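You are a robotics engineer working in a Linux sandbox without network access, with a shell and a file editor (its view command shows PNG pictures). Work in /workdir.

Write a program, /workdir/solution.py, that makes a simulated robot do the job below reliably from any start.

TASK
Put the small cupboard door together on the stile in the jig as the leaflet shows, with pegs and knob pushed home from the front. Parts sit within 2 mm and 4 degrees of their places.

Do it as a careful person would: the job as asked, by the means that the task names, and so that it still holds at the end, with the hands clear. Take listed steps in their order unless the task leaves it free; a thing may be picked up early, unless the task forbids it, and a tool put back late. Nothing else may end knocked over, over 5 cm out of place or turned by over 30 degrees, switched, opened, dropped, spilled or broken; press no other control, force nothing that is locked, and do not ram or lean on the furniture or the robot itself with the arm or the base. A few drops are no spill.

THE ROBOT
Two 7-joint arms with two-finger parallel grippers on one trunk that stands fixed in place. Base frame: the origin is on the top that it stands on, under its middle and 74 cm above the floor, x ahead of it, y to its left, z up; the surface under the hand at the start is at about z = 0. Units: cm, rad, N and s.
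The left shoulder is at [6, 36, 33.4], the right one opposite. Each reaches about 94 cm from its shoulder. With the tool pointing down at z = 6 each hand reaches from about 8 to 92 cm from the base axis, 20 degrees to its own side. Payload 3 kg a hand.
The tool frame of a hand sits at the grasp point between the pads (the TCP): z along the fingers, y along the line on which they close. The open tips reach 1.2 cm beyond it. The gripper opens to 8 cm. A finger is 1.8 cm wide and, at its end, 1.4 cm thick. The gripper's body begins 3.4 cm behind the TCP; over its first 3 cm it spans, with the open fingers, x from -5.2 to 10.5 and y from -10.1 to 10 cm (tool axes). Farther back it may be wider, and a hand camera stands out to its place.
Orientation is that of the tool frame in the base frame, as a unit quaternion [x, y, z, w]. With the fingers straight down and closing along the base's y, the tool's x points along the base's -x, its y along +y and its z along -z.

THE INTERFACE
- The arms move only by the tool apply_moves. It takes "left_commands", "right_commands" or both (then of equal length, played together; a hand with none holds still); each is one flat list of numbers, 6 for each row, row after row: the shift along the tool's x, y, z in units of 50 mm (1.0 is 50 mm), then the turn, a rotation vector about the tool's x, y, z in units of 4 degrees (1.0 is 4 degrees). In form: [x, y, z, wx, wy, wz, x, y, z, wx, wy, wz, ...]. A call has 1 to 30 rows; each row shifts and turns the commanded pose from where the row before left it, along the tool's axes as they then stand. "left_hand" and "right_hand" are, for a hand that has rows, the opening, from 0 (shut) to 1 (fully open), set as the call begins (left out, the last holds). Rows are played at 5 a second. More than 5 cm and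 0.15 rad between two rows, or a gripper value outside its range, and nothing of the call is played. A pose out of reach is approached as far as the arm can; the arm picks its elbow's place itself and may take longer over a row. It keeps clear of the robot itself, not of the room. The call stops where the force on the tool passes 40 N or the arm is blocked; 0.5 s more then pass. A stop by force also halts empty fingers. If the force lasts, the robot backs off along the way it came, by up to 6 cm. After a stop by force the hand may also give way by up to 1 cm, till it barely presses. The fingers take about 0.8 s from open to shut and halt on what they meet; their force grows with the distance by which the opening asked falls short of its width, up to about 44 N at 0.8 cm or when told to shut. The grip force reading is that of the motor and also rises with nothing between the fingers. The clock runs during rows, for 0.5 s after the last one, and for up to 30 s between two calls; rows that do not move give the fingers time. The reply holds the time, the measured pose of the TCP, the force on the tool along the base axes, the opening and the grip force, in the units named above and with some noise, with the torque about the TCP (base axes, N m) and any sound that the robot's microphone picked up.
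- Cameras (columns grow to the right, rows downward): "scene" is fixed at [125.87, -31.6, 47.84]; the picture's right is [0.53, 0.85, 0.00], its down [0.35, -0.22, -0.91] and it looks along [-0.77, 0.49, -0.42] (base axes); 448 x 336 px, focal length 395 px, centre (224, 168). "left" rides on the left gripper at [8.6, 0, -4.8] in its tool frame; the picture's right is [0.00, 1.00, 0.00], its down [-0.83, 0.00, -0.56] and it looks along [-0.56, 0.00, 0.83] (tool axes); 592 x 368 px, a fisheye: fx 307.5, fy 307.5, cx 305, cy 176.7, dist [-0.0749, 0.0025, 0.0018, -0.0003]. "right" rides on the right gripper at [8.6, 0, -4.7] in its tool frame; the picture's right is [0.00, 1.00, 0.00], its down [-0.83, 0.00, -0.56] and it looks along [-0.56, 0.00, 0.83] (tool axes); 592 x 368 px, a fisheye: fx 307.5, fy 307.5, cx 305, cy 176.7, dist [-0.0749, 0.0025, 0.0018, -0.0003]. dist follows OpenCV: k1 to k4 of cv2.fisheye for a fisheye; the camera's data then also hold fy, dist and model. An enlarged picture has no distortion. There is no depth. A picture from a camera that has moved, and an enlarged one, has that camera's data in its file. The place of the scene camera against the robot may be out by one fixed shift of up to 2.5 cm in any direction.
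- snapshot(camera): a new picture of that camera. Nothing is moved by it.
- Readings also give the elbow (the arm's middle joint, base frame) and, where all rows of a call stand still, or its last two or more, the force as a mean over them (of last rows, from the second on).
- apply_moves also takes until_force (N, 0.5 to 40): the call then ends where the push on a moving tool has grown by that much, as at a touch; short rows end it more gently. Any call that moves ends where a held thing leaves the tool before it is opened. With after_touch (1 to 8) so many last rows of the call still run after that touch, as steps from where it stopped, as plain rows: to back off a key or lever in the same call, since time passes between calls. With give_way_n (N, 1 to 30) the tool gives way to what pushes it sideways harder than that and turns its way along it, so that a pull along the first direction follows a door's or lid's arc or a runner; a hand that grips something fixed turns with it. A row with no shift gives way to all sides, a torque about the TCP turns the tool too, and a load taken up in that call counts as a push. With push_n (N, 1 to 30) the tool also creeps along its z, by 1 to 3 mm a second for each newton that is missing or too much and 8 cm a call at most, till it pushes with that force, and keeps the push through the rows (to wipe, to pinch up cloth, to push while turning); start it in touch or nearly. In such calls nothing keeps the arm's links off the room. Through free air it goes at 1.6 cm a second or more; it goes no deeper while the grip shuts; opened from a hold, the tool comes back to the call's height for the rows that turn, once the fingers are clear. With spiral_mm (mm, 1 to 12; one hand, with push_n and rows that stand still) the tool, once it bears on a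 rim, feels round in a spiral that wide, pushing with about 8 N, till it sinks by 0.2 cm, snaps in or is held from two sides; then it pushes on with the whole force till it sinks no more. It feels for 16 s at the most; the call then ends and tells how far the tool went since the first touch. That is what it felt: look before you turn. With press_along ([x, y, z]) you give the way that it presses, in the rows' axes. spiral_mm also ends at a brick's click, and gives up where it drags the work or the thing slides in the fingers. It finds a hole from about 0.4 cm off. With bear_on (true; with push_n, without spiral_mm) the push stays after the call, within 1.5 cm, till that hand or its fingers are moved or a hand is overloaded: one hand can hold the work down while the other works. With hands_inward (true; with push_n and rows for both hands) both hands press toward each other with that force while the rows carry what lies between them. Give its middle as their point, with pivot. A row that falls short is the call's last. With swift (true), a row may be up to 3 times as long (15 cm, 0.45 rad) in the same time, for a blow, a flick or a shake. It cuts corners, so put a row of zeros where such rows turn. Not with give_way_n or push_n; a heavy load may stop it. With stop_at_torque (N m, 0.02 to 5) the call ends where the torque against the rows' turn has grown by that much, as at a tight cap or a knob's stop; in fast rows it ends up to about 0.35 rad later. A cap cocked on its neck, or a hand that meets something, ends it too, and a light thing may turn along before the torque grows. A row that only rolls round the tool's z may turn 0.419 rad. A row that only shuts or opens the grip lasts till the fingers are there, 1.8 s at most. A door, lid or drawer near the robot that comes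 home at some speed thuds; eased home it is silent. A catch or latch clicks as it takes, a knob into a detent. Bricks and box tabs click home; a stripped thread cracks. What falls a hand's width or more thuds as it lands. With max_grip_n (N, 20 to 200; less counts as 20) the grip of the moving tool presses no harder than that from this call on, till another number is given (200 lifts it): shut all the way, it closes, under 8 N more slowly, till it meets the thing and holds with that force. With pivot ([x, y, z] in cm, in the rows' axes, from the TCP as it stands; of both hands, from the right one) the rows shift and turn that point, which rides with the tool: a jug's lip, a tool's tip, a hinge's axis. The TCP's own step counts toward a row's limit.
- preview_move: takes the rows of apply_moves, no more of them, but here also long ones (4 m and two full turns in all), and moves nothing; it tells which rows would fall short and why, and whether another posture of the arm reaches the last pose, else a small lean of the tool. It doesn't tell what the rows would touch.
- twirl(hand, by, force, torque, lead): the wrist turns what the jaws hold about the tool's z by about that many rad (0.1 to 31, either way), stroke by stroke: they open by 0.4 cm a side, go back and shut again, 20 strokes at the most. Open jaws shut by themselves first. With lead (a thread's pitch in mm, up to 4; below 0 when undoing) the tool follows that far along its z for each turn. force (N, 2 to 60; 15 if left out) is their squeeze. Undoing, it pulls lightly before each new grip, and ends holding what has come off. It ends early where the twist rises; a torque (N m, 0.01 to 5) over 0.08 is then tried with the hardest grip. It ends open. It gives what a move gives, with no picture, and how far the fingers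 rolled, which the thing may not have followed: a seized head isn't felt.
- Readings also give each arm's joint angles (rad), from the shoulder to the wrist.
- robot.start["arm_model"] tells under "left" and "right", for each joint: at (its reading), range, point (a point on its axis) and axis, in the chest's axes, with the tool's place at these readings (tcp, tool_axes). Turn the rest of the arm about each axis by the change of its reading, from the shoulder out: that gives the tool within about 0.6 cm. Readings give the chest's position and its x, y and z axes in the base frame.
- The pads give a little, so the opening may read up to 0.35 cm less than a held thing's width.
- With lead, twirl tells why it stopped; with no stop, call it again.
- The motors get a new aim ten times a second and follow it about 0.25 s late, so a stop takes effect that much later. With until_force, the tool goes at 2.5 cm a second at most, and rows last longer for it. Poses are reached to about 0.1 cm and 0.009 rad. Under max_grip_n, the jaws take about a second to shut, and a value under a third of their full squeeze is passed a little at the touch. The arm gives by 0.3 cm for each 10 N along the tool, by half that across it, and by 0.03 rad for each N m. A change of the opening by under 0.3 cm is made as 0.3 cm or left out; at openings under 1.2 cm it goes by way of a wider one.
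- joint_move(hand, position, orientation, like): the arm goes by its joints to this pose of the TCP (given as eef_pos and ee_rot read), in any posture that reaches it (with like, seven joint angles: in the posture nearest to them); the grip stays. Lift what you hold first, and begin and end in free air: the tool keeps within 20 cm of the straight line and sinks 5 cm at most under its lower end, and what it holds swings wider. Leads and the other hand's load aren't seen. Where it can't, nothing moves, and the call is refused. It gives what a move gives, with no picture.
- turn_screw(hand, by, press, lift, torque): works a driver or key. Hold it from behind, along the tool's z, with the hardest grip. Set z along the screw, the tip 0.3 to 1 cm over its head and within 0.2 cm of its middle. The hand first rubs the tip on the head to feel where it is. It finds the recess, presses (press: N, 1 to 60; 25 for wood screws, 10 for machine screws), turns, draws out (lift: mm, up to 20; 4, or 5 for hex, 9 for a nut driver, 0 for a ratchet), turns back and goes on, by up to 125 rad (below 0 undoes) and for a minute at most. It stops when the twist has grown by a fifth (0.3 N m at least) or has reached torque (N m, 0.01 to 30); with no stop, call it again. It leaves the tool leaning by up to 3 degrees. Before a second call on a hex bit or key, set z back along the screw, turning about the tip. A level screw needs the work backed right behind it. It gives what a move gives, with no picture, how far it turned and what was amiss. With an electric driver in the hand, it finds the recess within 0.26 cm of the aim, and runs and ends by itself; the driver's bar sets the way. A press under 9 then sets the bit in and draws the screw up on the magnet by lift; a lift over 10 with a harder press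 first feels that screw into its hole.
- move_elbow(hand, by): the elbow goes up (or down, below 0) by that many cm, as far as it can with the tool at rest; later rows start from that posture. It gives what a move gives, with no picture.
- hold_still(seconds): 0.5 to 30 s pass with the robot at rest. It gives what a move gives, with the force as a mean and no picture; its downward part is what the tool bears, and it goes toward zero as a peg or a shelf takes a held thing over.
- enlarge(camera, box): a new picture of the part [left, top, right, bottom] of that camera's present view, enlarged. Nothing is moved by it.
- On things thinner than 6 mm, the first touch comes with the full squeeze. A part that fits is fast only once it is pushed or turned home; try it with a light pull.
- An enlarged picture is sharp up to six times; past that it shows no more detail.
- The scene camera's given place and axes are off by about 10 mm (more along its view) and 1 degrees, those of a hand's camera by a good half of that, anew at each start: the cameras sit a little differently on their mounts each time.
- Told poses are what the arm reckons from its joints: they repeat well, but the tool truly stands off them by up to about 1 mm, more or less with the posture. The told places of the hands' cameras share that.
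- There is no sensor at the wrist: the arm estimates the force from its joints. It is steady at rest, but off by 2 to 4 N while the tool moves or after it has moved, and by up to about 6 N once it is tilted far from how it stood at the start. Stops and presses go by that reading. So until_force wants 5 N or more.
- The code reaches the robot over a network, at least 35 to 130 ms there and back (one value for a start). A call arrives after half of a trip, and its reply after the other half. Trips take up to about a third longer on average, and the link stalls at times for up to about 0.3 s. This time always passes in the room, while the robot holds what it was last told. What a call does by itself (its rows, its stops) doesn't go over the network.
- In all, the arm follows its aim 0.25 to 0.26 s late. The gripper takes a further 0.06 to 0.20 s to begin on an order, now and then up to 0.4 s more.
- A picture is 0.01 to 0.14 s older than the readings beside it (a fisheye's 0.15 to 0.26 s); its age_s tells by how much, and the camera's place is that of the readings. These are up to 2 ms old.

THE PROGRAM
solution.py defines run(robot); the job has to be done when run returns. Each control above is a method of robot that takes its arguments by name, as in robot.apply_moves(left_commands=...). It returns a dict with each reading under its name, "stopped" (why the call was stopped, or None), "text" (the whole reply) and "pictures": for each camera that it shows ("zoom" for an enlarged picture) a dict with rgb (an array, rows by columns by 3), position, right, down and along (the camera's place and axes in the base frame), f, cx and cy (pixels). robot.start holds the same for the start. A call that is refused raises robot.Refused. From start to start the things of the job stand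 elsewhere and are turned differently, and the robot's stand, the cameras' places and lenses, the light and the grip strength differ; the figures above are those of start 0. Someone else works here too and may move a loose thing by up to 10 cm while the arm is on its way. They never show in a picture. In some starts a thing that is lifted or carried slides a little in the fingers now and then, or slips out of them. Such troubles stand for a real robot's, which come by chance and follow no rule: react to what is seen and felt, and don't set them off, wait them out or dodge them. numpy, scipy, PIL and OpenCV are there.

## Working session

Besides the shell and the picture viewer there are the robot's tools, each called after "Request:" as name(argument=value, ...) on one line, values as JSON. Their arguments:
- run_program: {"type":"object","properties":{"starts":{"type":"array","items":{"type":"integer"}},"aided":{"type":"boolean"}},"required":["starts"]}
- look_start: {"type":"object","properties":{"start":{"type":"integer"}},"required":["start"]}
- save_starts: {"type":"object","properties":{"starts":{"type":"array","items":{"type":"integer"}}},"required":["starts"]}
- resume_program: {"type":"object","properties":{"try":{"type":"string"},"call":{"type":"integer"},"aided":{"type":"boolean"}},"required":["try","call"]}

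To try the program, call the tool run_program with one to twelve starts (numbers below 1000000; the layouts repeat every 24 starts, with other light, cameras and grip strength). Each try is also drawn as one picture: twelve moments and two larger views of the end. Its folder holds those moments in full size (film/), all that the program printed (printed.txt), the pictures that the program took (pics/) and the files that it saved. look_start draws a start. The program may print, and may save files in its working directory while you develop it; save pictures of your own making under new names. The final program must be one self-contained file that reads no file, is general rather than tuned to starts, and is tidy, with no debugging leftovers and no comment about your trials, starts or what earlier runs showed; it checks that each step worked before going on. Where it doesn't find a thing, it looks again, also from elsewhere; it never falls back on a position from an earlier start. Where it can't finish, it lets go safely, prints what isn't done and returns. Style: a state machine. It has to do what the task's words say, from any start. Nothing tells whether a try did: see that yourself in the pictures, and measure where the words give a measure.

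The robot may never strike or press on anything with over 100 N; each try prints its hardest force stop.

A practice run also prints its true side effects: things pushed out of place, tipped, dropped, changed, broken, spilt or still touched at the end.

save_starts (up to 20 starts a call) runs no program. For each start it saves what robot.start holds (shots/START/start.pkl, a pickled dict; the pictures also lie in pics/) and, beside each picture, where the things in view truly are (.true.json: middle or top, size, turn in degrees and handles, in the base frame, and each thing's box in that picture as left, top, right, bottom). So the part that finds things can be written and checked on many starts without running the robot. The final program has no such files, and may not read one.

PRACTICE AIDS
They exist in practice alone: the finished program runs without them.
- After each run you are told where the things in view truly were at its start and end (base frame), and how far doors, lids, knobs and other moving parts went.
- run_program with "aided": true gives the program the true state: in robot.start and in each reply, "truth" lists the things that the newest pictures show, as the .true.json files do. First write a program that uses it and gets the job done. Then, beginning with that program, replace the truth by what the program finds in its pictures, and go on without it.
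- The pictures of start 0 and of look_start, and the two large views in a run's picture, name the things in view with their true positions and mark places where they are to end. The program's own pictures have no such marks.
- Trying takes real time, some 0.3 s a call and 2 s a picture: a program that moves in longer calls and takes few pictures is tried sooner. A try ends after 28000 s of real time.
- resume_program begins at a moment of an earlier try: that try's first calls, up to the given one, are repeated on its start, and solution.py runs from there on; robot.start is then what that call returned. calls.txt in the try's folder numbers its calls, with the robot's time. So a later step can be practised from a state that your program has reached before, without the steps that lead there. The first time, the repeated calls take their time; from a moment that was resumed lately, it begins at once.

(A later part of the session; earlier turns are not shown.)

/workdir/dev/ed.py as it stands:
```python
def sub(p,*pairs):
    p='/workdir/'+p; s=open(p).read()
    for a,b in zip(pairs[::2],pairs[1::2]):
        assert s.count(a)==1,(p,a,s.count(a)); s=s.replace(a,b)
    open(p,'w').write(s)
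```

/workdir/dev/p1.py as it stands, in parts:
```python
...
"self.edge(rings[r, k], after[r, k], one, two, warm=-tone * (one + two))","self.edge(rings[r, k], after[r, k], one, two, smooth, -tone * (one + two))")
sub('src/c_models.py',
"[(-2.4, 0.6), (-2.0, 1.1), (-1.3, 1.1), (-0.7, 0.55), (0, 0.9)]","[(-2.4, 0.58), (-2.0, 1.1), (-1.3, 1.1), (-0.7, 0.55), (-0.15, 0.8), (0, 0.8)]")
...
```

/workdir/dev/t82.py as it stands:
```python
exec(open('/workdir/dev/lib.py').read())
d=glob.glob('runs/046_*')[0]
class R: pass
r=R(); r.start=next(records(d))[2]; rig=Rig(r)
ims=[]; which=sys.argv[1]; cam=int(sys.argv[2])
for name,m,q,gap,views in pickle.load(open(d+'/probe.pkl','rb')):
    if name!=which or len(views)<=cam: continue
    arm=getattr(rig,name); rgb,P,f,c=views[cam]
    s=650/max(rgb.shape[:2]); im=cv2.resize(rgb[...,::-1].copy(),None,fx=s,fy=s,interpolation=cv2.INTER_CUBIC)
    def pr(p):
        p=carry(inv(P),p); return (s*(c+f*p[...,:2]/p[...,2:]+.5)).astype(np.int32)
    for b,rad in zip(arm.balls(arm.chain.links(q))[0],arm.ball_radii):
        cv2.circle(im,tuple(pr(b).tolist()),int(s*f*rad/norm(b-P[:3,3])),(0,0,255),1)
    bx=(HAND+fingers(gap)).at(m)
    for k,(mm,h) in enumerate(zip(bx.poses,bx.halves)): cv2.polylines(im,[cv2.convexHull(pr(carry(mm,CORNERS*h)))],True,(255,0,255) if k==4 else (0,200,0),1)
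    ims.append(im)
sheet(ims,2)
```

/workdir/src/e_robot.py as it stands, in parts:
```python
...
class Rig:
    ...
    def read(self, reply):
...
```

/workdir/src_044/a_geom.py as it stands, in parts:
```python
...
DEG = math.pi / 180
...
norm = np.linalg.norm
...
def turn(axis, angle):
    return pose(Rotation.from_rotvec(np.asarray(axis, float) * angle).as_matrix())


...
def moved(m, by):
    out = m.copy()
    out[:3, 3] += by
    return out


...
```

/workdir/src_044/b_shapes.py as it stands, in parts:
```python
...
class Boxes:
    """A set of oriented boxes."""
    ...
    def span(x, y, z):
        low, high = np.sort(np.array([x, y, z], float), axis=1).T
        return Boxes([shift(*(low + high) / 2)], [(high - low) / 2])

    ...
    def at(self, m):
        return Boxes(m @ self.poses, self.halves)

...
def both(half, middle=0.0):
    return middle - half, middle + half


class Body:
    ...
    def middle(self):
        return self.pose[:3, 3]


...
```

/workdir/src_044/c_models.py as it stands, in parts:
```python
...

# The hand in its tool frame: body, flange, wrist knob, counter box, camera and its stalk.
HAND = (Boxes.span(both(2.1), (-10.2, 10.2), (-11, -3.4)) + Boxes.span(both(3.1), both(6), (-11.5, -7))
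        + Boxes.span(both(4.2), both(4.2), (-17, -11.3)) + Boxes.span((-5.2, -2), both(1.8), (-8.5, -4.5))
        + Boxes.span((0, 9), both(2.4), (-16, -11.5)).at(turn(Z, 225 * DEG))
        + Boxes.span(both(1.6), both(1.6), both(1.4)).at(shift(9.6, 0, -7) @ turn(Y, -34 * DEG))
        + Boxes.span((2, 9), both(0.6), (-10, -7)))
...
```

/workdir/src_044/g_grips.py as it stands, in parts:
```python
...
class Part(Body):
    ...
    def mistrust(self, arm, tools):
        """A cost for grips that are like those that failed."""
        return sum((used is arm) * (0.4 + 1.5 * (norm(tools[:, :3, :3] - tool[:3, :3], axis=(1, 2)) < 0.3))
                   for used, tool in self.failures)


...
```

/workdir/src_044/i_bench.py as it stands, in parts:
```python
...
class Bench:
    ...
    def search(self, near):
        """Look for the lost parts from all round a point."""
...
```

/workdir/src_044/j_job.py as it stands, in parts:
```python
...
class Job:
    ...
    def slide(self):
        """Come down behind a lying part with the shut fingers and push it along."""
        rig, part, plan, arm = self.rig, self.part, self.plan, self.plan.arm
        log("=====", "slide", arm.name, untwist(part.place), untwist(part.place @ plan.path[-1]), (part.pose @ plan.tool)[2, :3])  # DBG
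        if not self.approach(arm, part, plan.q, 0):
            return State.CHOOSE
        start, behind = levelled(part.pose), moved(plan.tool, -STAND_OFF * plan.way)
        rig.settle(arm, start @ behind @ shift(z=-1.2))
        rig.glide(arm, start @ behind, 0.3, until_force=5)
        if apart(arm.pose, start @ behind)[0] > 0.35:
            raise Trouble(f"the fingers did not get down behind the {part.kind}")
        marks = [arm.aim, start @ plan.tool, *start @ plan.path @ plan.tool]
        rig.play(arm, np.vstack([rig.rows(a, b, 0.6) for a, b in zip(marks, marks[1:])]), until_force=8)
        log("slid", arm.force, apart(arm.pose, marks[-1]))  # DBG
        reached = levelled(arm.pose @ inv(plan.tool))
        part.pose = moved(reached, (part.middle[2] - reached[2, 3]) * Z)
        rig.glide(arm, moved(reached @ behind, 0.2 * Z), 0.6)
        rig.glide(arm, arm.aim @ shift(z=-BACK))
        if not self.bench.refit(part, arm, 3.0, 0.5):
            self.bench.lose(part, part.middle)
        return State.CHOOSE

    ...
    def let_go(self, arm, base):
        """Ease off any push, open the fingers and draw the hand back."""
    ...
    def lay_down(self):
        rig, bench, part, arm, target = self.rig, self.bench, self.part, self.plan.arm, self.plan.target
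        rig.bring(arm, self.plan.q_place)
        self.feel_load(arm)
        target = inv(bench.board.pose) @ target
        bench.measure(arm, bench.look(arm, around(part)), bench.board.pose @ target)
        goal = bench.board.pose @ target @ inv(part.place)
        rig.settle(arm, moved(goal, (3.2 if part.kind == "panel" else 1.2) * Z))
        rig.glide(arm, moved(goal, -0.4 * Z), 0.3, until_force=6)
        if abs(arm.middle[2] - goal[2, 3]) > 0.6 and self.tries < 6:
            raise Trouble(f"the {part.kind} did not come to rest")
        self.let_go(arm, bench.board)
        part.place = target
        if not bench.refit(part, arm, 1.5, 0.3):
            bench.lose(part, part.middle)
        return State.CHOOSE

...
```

View /workdir/dev/m2.png

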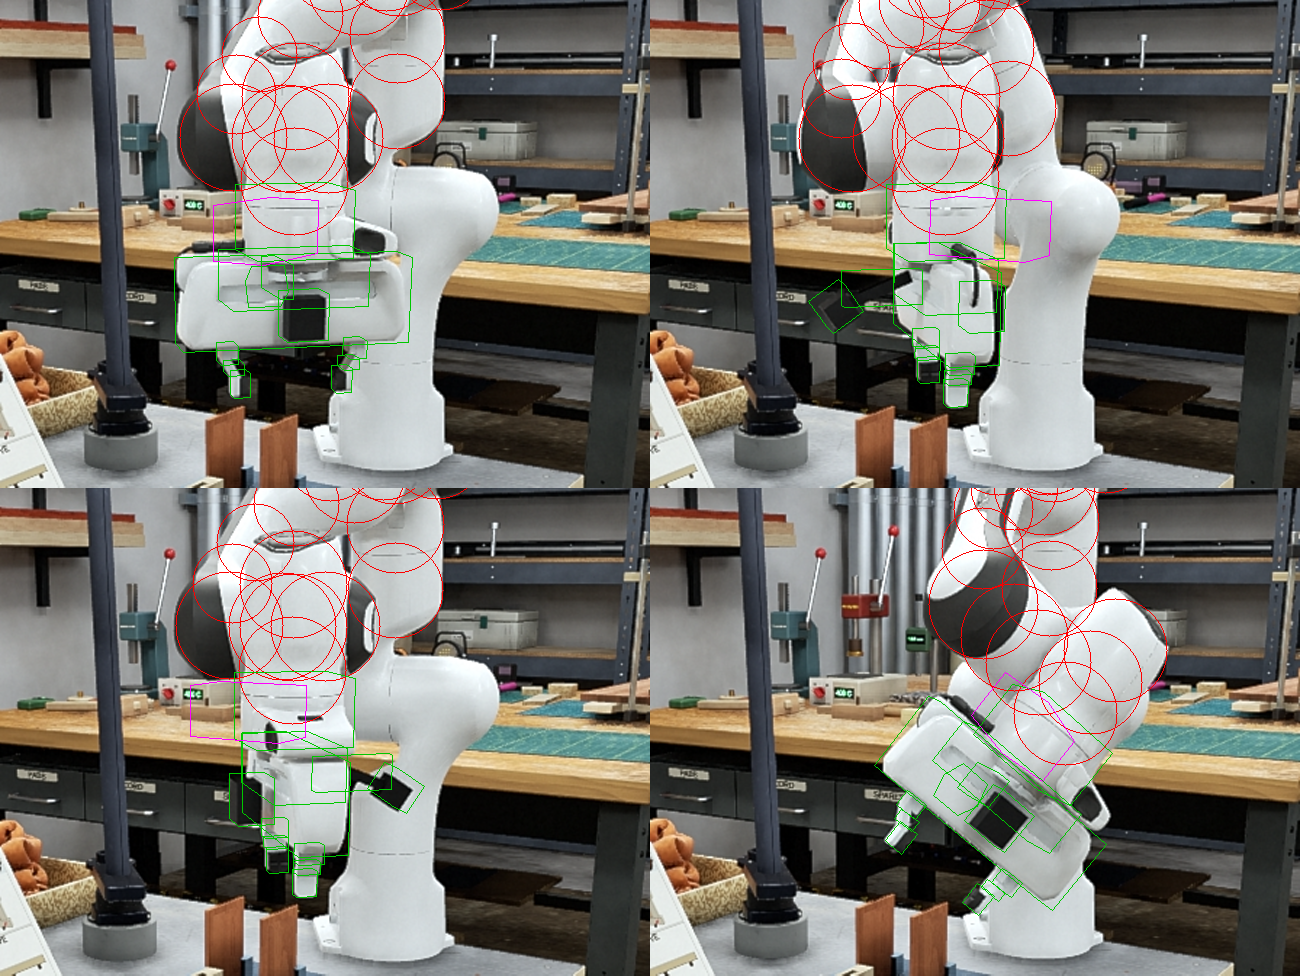

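View /workdir/dev/m.png

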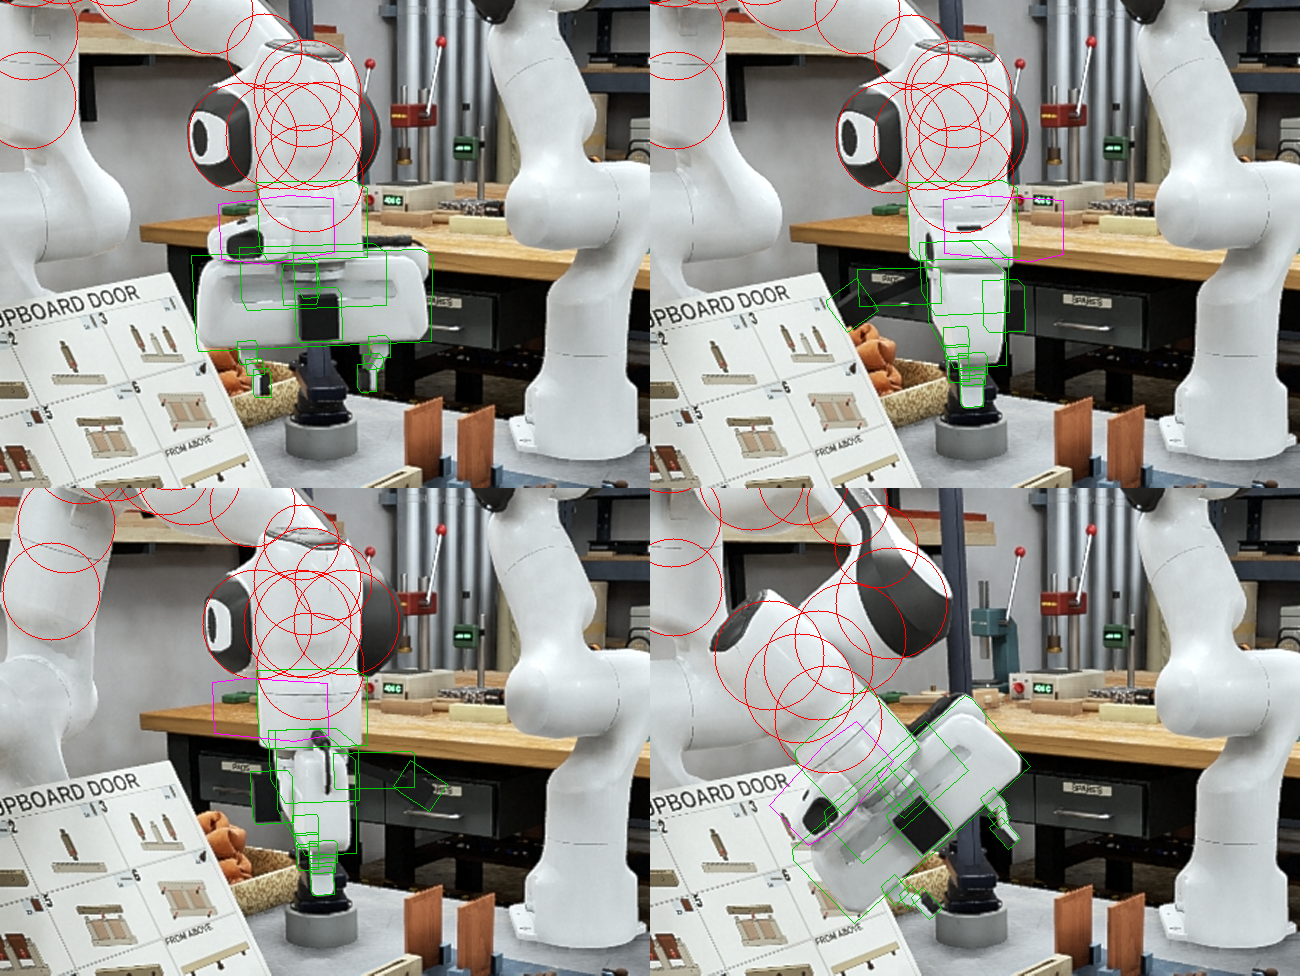

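```bash
cd /workdir && export OMP_NUM_THREADS=1 && python3 - <<'E'
import pickle,glob,collections,re
for d in sorted(glob.glob('runs/03[89]_*')+glob.glob('runs/04[23]_*')):
    f=open(d+'/rec.pkl','rb'); n=-1; seen=[]; last=None
    while True:
        try: nm,kw,r=pickle.load(f)
        except EOFError: break
        n+=1
        if isinstance(r,str): continue
        for l in r.get('text','').split('\n'):
            if re.search('leant|hardest|touch(ed|es) |brush|bump',l) and 'as was asked' not in l and l!=last: seen.append((n,l[:90])); last=l
    if seen: print(d,seen[:5])
E
```

```text
(no output)
```

```bash
cd /workdir && grep -n "HAND.only\|mistrust\|failures" src/*.py; cat dev/t71.py; ls dev/*.py | tr '\n' ' '; cat dev/inject.py
```

```text
src/e_robot.py:294:        own = Boxes() if arm is None else (HAND.only([0]) + fingers(arm.gap)).at(arm.pose)
src/g_grips.py:118:        self.failures = []                    # the arms and tool poses with which it could not be taken
src/g_grips.py:130:    def mistrust(self, arm, tools):
src/g_grips.py:133:                   for used, tool in self.failures)
src/g_grips.py:228:                one += part.mistrust(arm, inv(part.pose) @ picks[batch])
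src/j_job.py:267:            part.failures.append((arm, hold.tool))
exec(open('/workdir/dev/lib.py').read())
def checkpoint(j): pass
def log(*a): print(R.n,*a) if isinstance(a[0],str) and ('seek' in a[0] or 'measure' in a[0] or '!!' in a[0]) else None
d,n,upto=sys.argv[1],int(sys.argv[2]),int(sys.argv[3])
job=load_ck(f'{d}/ck/{n:04d}.pkl'); R=Replay(d,upto)
for k in range(n): next(R.it); R.n+=1
job.rig.robot=R
t=time.time()
try: job.run()
except End as e: print(e,R.n)
print(time.time()-t)
for p in job.bench.bodies:
    if p.kind=='stile': print(untwist(p.place))
dev/e1.py dev/e2.py dev/e3.py dev/ed.py dev/inject.py dev/k.py dev/lib.py dev/mini.py dev/mont.py dev/old_job.py dev/outs.py dev/p1.py dev/p2.py dev/p3.py dev/p4.py dev/pfit.py dev/pics.py dev/probe.py dev/rec.py dev/replay.py dev/show.py dev/solution_019.py dev/solution_044.py dev/stop.py dev/sv.py dev/t1.py dev/t10.py dev/t11.py dev/t12.py dev/t13.py dev/t14.py dev/t15.py dev/t16.py dev/t17.py dev/t18.py dev/t19.py dev/t2.py dev/t20.py dev/t21.py dev/t22.py dev/t23.py dev/t24.py dev/t25.py dev/t26.py dev/t27.py dev/t28.py dev/t29.py dev/t3.py dev/t30.py dev/t31.py dev/t32.py dev/t33.py dev/t34.py dev/t35.py dev/t36.py dev/t37.py dev/t38.py dev/t39.py dev/t4.py dev/t40.py dev/t41.py dev/t42.py dev/t43.py dev/t44.py dev/t45.py dev/t46.py dev/t47.py dev/t5.py dev/t50.py dev/t51.py dev/t52.py dev/t53.py dev/t54.py dev/t55.py dev/t56.py dev/t57.py dev/t58.py dev/t59.py dev/t6.py dev/t60.py dev/t61.py dev/t62.py dev/t63.py dev/t64.py dev/t65.py dev/t66.py dev/t67.py dev/t68.py dev/t69.py dev/t7.py dev/t70.py dev/t71.py dev/t72.py dev/t8.py dev/t80.py dev/t81.py dev/t82.py dev/t9.py dev/tilts.py dev/tr.py dev/truth.py dev/world.py dev/x1.py dev/x_1.py dev/x_drag.py dev/x_survey.py 

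# development only: lets parts fall, to practise the recovery
DROPS = eval(open('/workdir/dev/drops.txt').read())
_take = Job.take
def _dropping_take(self):
    state = _take(self)
    arm = self.plan.arm
    if state is State.INSERT and DROPS.get(self.part.kind):
        drop = DROPS[self.part.kind].pop(0)
        if drop:
            B = self.bench.board.pose[:3, :3]
            goal = moved(arm.pose, B @ np.array(drop[:3], float))
            goal[:3, :3] = (B @ twist((0, 0, 0, *drop[3:]))[:3, :3] @ B.T) @ goal[:3, :3]
            self.rig.glide(arm, goal)
            self.rig.jaws(arm, arm.gap + 3)
            self.rig.read(self.rig.robot.hold_still(seconds=1.5))
            log("@@@ dropped", self.part.kind, drop)
            raise Knock("dropped for practice")
    return state
Job.take = _dropping_take
_jobrun = Job.run
def _rolling_run(self):
    for p in self.bench.loose("peg", "knob"):
        p.place = rolled(p.place, Z)
    _jobrun(self)
Job.run = _rolling_run
```

```bash
cd /workdir && export OMP_NUM_THREADS=1 && python3 - <<'E'
exec(open('dev/ed.py').read())
sub('src/c_models.py','''# The hand in its tool frame: body, flange, wrist knob, counter box, camera and its stalk.''',
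'''# The hand in its tool frame: body, neck, flange, counter box, the wrist's grip and cable, camera and its stalk.''',
'''        + Boxes.span((0, 9), both(2.4), (-16, -11.5)).at(turn(Z, 225 * DEG))
''','''        + Boxes.span(both(2.9), both(9.3), (-15.2, -11.3))
''')
sub('src/g_grips.py','''        """A cost for grips that are like those that failed."""
        return sum((used is arm) * (0.4 + 1.5 * (norm(tools[:, :3, :3] - tool[:3, :3], axis=(1, 2)) < 0.3))
                   for used, tool in self.failures)
''','''        """A cost for grips that are like those that failed; after two such failures they are ruled out."""
        failed = [tool for used, tool in self.failures if used is arm]
        alike = sum(norm(tools[:, :3, :3] - tool[:3, :3], axis=(1, 2)) < 0.3 for tool in failed)
        return np.where(alike < 2, 0.4 * len(failed) + 1.5 * alike, np.inf)
''',
'''# the arms and tool poses with which it could not be taken''','''# the arms and tool poses with which it could not be taken where it lies''')
sub('src/j_job.py','''        part.pose = moved(reached, (part.middle[2] - reached[2, 3]) * Z)
''','''        part.pose, part.failures = moved(reached, (part.middle[2] - reached[2, 3]) * Z), []
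''','''        self.let_go(arm, bench.board)
        part.place = target
''','''        self.let_go(arm, bench.board)
        part.place, part.failures = target, []
''')
E
sed -n 60,90p dev/lib.py; grep -n "=====" runs/043_start1037/log.txt | cut -c1-150; ls runs/043_start1037/ck | tr '\n' ' '; python3 dev/t82.py left 0
```

```text
    return list(T.values())
def true_board(start):
    b=[t for t in true_things(start) if t['name']=='door board'][0]; return shift(*b['centre'][:2],0)@turn(Z,135*DEG)
def load_views(d):
    it=records(d); st=next(it)[2]
    class R: start=st
    rig=Rig(R); arms={"left": rig.left, "right": rig.right, "scene": None}
    v0=[rig.view_of(p, arms[n]) for n,p in st['pictures'].items()]; vs=[]; truth={}
    for n,kw,r in it:
        if isinstance(r,str): continue
        rig.read(r)
        for t in r.get('truth') or []: truth[t['name'],tuple(t['centre'])]=t
        if n=='enlarge': vs.append(rig.view_of(r['pictures']['zoom'],arms[kw['camera']])); vs[-1].cam=kw['camera']
    return rig,v0,vs,list(truth.values())
def calibrated(d):
    s=int(d.split('start')[1]); rig,v0,vs,truth=load_views(d)
    B,sc=find_board(v0,rig.rng); B,sc=find_board(vs,rig.rng,B)
    board=Body('board',BOARD,B); hinge=Body('hinge',HINGE_STILE,HINGE_AT,board)
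    stile=Body('stile',KNOB_STILE,shift(0,-11,3)@turn(X,math.pi),board)
    panels=[Body('panel',PANEL,shift(x,y,6.45),board) for x,y in PANEL_RACKS]
    L=[rig.left.lens,rig.right.lens,rig.scene_lens]
    sl={board:[3,3,.05,.001,.001,.1],hinge:None,stile:None,panels[0]:None,panels[1]:None}
    fit(vs,sl,rough=(3,2,1.2,.7),reach=(.5,.3,.2,.1),lenses=L,count=200)
    return rig,vs,list(sl),true_things(s)
def cached(d):
    s=int(d.split('start')[1]); rig,v0,vs,truth=load_views(d); B,L=pickle.load(open('/workdir/dev/cache.pkl','rb'))[d]
    rig.left.lens.fix,rig.right.lens.fix,rig.scene_lens.fix=L
    board=Body('board',BOARD,B); hinge=Body('hinge',HINGE_STILE,HINGE_AT,board)
    stile=Body('stile',KNOB_STILE,shift(0,-11,3)@turn(X,math.pi),board)
    panels=[Body('panel',PANEL,shift(x,y,6.45),board) for x,y in PANEL_RACKS]
    pins=[Body('peg',PEG,shift(x,y,CRADLE_TOP),board) for x,y in PEG_CRADLES]+[Body('knob',KNOB,shift(*KNOB_CRADLE,CRADLE_TOP),board)]
26:[55 t103] ===== lay rail left 5.1 False x [-0.259  0.966 -0.   ] z [ 0.184  0.049 -0.982] at [18.518 -1.932  3.523]
37:[78 t150] ===== middle rail left 1.9 True x [ 0.    -0.71  -0.704] z [-0.     0.704 -0.71 ] at [-0.013  4.591 14.13 ]
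55:[115 t210] ===== end rail right 2.7 True x [ 0.    -0.504 -0.864] z [-0.     0.864 -0.504] at [-10.013   4.337  14.129]
74:[158 t279] ===== end rail right 2.2 True x [ 0.    -0.504 -0.864] z [-0.     0.864 -0.504] at [ 9.987  4.345 14.133]
93:[198 t340] ===== panel right 0.5 True x [-1. -0. -0.] z [ 0.    -0.005 -1.   ] at [-5.013  5.043 15.127]
114:[239 t406] ===== panel left 2.2 True x [-0.985 -0.001 -0.174] z [ 0.174 -0.004 -0.985] at [ 4.987  5.047 15.129]
136:[281 t474] ===== knob stile right 0.4 True x [-1. -0. -0.] z [ 0.    -0.005 -1.   ] at [-0.014  5.061 18.628]
154:[322 t550] ===== peg left 1.9 True x [ 0.    -0.769 -0.639] z [-0.     0.639 -0.769] at [-10.01    2.242   6.529]
177:[370 t621] ===== peg left 2.0 True x [ 0.    -0.769 -0.639] z [-0.     0.639 -0.769] at [9.99  2.249 6.533]
200:[418 t700] ===== peg left 1.9 True x [ 0.167 -0.769 -0.617] z [ 0.198  0.64  -0.743] at [-10.062   2.294  18.122]
225:[473 t794] ===== peg right 1.4 True x [ 0.    -1.     0.005] z [ 0.    -0.005 -1.   ] at [ 9.987  2.865 18.69 ]
249:[527 t884] ===== knob right 0.9 True x [ 0.    -1.     0.005] z [ 0.    -0.005 -1.   ] at [-0.013  2.362 18.69 ]
0030.pkl 0054.pkl 0077.pkl 0114.pkl 0157.pkl 0197.pkl 0238.pkl 0280.pkl 0321.pkl 0369.pkl 0417.pkl 0472.pkl 0526.pkl 0581.pkl 0582.pkl 0588.pkl 0594.pkl 0595.pkl 
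```

View /workdir/dev/m.png

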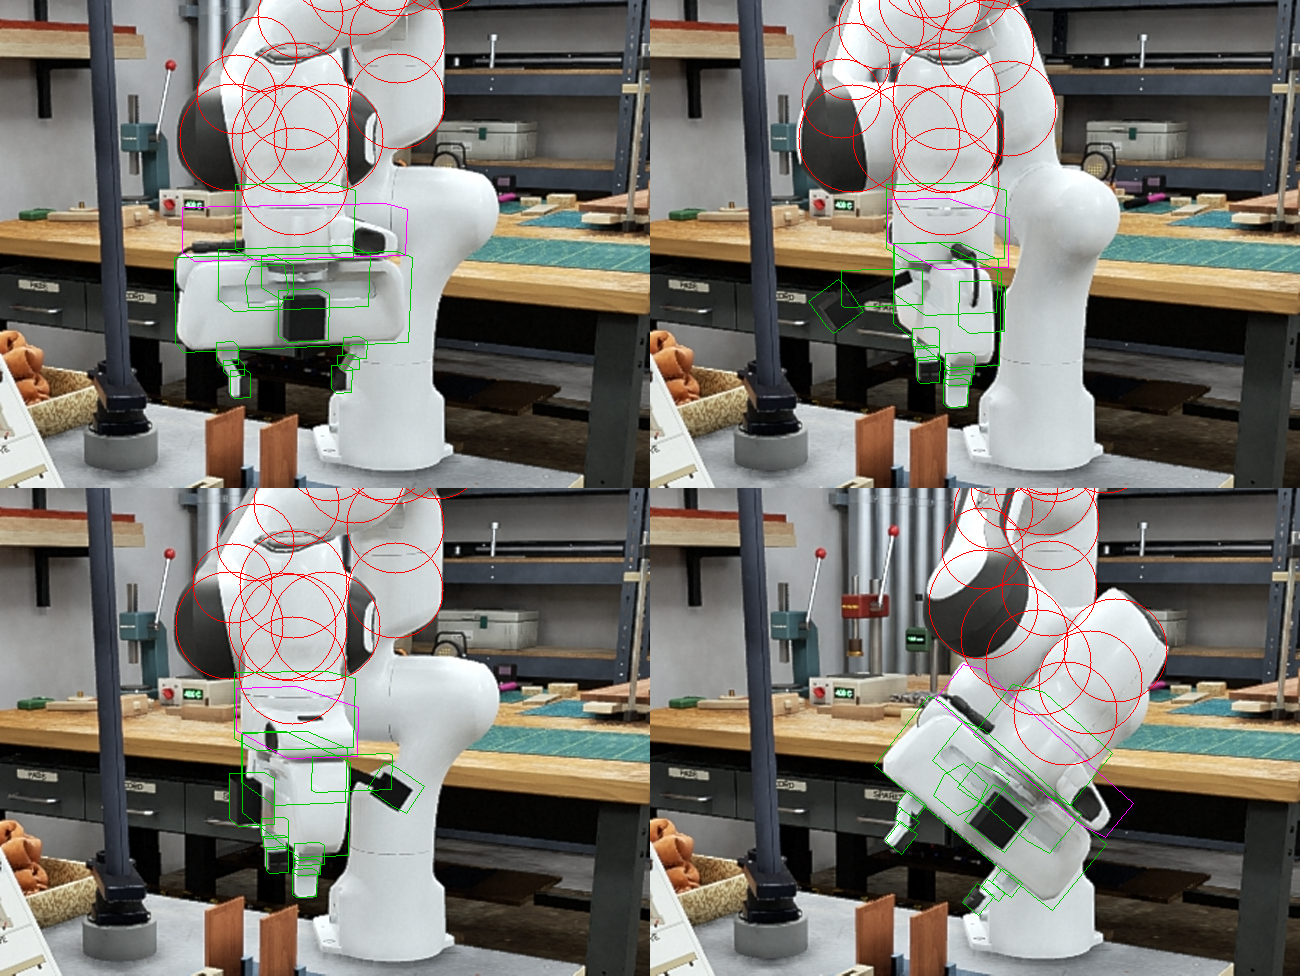

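```bash
cd /workdir && ls && ls src dev && wc -l src/*.py solution.py && cat dev/build.sh
```

```text
__pycache__
dev
pics
runs
shots
solution.py
src
src_018
src_019
src_022
src_030
src_032
src_033
src_037
src_042
src_044
start0
dev:
L.sh
build.sh
cache.pkl
cks.pkl
drops.txt
e1.py
e2.py
e3.py
ed.py
inject.py
jm.pkl
k.py
lib.py
m.png
m2.png
mini.py
mont.py
moves.pkl
o0.txt
o1.txt
o2.txt
old_job.py
outs.py
p1.py
p2.py
p3.py
p4.py
pfit.py
pics.py
probe.py
rec.py
replay.py
resume.pkl
s0.png
show.py
sides.pkl
solution_019.py
solution_044.py
stop.py
sv.py
t1.py
t10.py
t11.py
t12.py
t13.py
t14.py
t15.py
t16.py
t17.py
t18.py
t19.py
t2.py
t20.py
t21.py
t22.py
t23.py
t24.py
t25.py
t26.py
t27.py
t28.py
t29.py
t3.py
t30.py
t31.py
t32.py
t33.py
t34.py
t35.py
t36.py
t37.py
t38.py
t39.py
t4.py
t40.py
t41.py
t42.py
t43.py
t44.py
t45.py
t46.py
t47.py
t5.py
t50.py
t51.py
t52.py
t53.py
t54.py
t55.py
t56.py
t57.py
t58.py
t59.py
t6.py
t60.py
t61.py
t62.py
t63.py
t64.py
t65.py
t66.py
t67.py
t68.py
t69.py
t7.py
t70.py
t71.py
t72.py
t8.py
t80.py
t81.py
t82.py
t9.py
tilts.py
tl.sh
tr.py
truth.py
world.py
x1.py
x_1.py
x_drag.py
x_survey.py

src:
a_geom.py
b_shapes.py
c_models.py
d_vision.py
e_robot.py
f_find.py
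g_grips.py
h_door.py
i_bench.py
j_job.py
   163 src/a_geom.py
   213 src/b_shapes.py
   127 src/c_models.py
   243 src/d_vision.py
   351 src/e_robot.py
   244 src/f_find.py
   391 src/g_grips.py
   126 src/h_door.py
   414 src/i_bench.py
   584 src/j_job.py
  2809 solution.py
  5665 total
#!/bin/sh
# usage: build.sh [extra files appended before the recorder]; "final" builds without the recorder
cd /workdir
if [ "$1" = final ]; then cat src/*.py | grep -v '# DBG' > solution.py; else cat src/*.py "$@" dev/rec.py > solution.py; fi
python3 -m py_compile solution.py && wc -l solution.py
```

```bash
cd /workdir && diff -ru src_044 src 2>/dev/null || diff -ru dev/src_044 src
```

```text
diff -ru src_044/c_models.py src/c_models.py
--- src_044/c_models.py	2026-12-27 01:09:34.695109980 +0000
+++ src/c_models.py	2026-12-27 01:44:38.095249378 +0000
@@ -109,10 +109,10 @@
 PEG = pin_shape([(-1.2, 0.45), (-0.95, 0.65), (0, 0.65)], 0.3)
 KNOB = pin_shape([(-2.4, 0.58), (-2.0, 1.1), (-1.3, 1.1), (-0.7, 0.55), (-0.15, 0.8), (0, 0.8)], 0.35)
 
-# The hand in its tool frame: body, flange, wrist knob, counter box, camera and its stalk.
+# The hand in its tool frame: body, neck, flange, counter box, the wrist's grip and cable, camera and its stalk.
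 HAND = (Boxes.span(both(2.1), (-10.2, 10.2), (-11, -3.4)) + Boxes.span(both(3.1), both(6), (-11.5, -7))
         + Boxes.span(both(4.2), both(4.2), (-17, -11.3)) + Boxes.span((-5.2, -2), both(1.8), (-8.5, -4.5))
-        + Boxes.span((0, 9), both(2.4), (-16, -11.5)).at(turn(Z, 225 * DEG))
+        + Boxes.span(both(2.9), both(9.3), (-15.2, -11.3))
         + Boxes.span(both(1.6), both(1.6), both(1.4)).at(shift(9.6, 0, -7) @ turn(Y, -34 * DEG))
         + Boxes.span((2, 9), both(0.6), (-10, -7)))
 CAMERA_MOUNT = frame(np.array([-0.562, 0, 0.827]), np.array([-0.827, 0, -0.562]), (8.6, 0, -4.75))
diff -ru src_044/e_robot.py src/e_robot.py
--- src_044/e_robot.py	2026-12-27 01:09:34.695155630 +0000
+++ src/e_robot.py	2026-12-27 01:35:58.409181110 +0000
@@ -26,7 +26,8 @@
         self.aim = None                       # the pose last commanded, from which rows go on
         self.load, self.hold = None, None     # the part in the hand, and how it was taken
         shoulder, _, upper, elbow, wrist, _, flange = self.chain.points
-        bend, side, back = self.chain.axes[3], self.chain.axes[5], -self.chain.tool[:3, 2]
+        bend, back = self.chain.axes[3], -self.chain.tool[:3, 2]
+        side = self.chain.axes[5] * np.sign(-shoulder[1])     # each forearm bows inward, round the wrist
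         fore = self.chain.axes[4] * np.sign(self.chain.axes[4] @ (wrist - elbow))
         balls = [(1, shoulder + s * (upper - shoulder), 6.3) for s in (0.45, 0.7, 0.95)]
         balls += [(2, elbow + s * bend, 5.8) for s in (-6, 0, 6)]
diff -ru src_044/g_grips.py src/g_grips.py
--- src_044/g_grips.py	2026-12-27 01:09:34.695200550 +0000
+++ src/g_grips.py	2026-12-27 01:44:38.095656818 +0000
@@ -115,7 +115,7 @@
         self.slot, self.rest = None, place     # its slot in the door, and where on the board it was last at rest
         self.grooves = np.zeros(2)            # evidence of a groove on a rail's -x and +x side
         self.moves = 0                        # how often it has been laid elsewhere
-        self.failures = []                    # the arms and tool poses with which it could not be taken
+        self.failures = []                    # the arms and tool poses with which it could not be taken where it lies
 
     @property
     def is_pin(self):
@@ -128,9 +128,10 @@
         return (boxes.poses[:, 2, 3] - (np.abs(boxes.poses[:, 2, :3]) * boxes.halves).sum(axis=1)).min()
 
     def mistrust(self, arm, tools):
-        """A cost for grips that are like those that failed."""
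-        return sum((used is arm) * (0.4 + 1.5 * (norm(tools[:, :3, :3] - tool[:3, :3], axis=(1, 2)) < 0.3))
-                   for used, tool in self.failures)
+        """A cost for grips that are like those that failed; after two such failures they are ruled out."""
+        failed = [tool for used, tool in self.failures if used is arm]
+        alike = sum(norm(tools[:, :3, :3] - tool[:3, :3], axis=(1, 2)) < 0.3 for tool in failed)
+        return np.where(alike < 2, 0.4 * len(failed) + 1.5 * alike, np.inf)
 
 
 BACK = 7.0     # how far behind a grip the hand starts and ends
diff -ru src_044/j_job.py src/j_job.py
--- src_044/j_job.py	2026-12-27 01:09:34.695283140 +0000
+++ src/j_job.py	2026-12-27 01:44:38.096108119 +0000
@@ -234,7 +234,7 @@
         rig.play(arm, np.vstack([rig.rows(a, b, 0.6) for a, b in zip(marks, marks[1:])]), until_force=8)
         log("slid", arm.force, apart(arm.pose, marks[-1]))  # DBG
         reached = levelled(arm.pose @ inv(plan.tool))
-        part.pose = moved(reached, (part.middle[2] - reached[2, 3]) * Z)
+        part.pose, part.failures = moved(reached, (part.middle[2] - reached[2, 3]) * Z), []
         rig.glide(arm, moved(reached @ behind, 0.2 * Z), 0.6)
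         rig.glide(arm, arm.aim @ shift(z=-BACK))
         if not self.bench.refit(part, arm, 3.0, 0.5):
@@ -309,7 +309,7 @@
         if abs(arm.middle[2] - goal[2, 3]) > 0.6 and self.tries < 6:
             raise Trouble(f"the {part.kind} did not come to rest")
         self.let_go(arm, bench.board)
-        part.place = target
+        part.place, part.failures = target, []
         if not bench.refit(part, arm, 1.5, 0.3):
             bench.lose(part, part.middle)
         return State.CHOOSEdiff: dev/src_044: No such file or directory
```

```bash
cd /workdir && dev/build.sh && cat dev/rec.py | head -80
```

```text
2917 solution.py


import pickle, time as _time, os
np.set_printoptions(precision=3, suppress=True, linewidth=200)
_R=[None]; _LOG=open('log.txt','w'); _K=[0]
def log(*a):
    a=[' '.join(f'{getattr(k,"kind",k)[:5]}:{v[0]:.2f}/{v[1]}' for k,v in x.items()) if isinstance(x,dict) else ' '.join(map(str,x)) if isinstance(x,list) else x for x in a]
    print(f'[{_R[0].n} t{_R[0].time:.0f}]' if _R[0] else '',*a,file=_LOG,flush=True)
def _draw(v,bodies):
    im=v.rgb[...,::-1].copy(); scr=boxes_of(bodies)
    for k,b in enumerate(bodies):
        pts,n=v.outline(b,scr,500)
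        if len(pts):
            for p in v.project(carry(b.pose,pts))[0]: im[int(p[1]+.5),int(p[0]+.5)]=[(0,255,0),(0,0,255),(255,0,255),(0,255,255)][k%4]
    return im
def keep(views,bodies,tag):
    os.makedirs('k',exist_ok=True); _K[0]+=1; n=_R[0].n if _R[0] else _K[0]
    ims=[_draw(v,bodies) for v in views]; h=max(i.shape[0] for i in ims)
    cv2.imwrite(f'k/{n:04d}_{tag}.jpg',np.hstack([np.pad(i,((0,h-i.shape[0]),(0,0),(0,0))) for i in ims]),[1,92])
    pickle.dump(([(v.rgb,v.pose,v.f,v.centre) for v in views],[(b.kind,b.pose) for b in bodies]),open(f'k/{n:04d}_{tag}.pkl','wb'))
def _pack(r):
    r=dict(r); r['pictures']={c:{**p,'rgb':cv2.imencode('.png',p['rgb'])[1].tobytes()} for c,p in r.get('pictures',{}).items()}
    return r
class Rec:
    def __init__(s,robot):
        s.r=robot; s.start=robot.start; s.Refused=robot.Refused; s.f=open('rec.pkl','wb'); pickle.dump(('start',{},_pack(robot.start)),s.f); s.n=0; s.truth=robot.start.get('truth'); s.time=0; _R[0]=s
    def __getattr__(s,name):
        def call(**kw):
            s.n+=1
            try: r=getattr(s.r,name)(**kw)
            except s.Refused as e:
                log('   [refused]',name,e); pickle.dump((name,kw,str(e)),s.f); s.f.flush(); raise
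            pickle.dump((name,kw,_pack(r)),s.f); s.f.flush()
            s.time=r.get('time',s.time)
            if r.get('truth'): s.truth=r['truth']
            if r['stopped'] and 'as was asked' not in r['stopped']: log(f'   [{name} stopped]',r['stopped'][:85])
            if 'heard:' in r.get('text',''): log('   [sound]',r['text'].split('heard:')[1].split('\n')[0])
            return r
        return call
def _named():
    G=globals(); N={k:v for k,v in G.items() if not k.startswith('_') and isinstance(v,(type,list,Shape))}
    for k,(sh,g) in Part.KINDS.items(): N['grips '+k]=g
    return N
def checkpoint(job):
    ids={id(v):k for k,v in _named().items()}; ids[id(job.rig.robot)]='robot'; ids[id(job.bench.views)]='views'
    class P(pickle.Pickler):
        def persistent_id(s,o): return ids.get(id(o))
    os.makedirs('ck',exist_ok=True); P(open(f'ck/{_R[0].n:04d}.pkl','wb')).dump((_R[0].n,job))
def restored(robot,path='/workdir/dev/resume.pkl'):
    N={**_named(),'robot':robot,'views':[]}
    class U(pickle.Unpickler):
        def persistent_load(s,k): return N[k]
    n,job=U(open(path,'rb')).load()
    if _R[0]: _R[0].n=n
    job.rig.read(robot.start); return job
_run=run
def run(robot):
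    t=_time.time()
    try: _run(Rec(robot))
    except Trouble as e: log('TROUBLE',e); print('TROUBLE',e)
    finally: print('real',round(_time.time()-t),'cpu',round(_time.process_time()))
```

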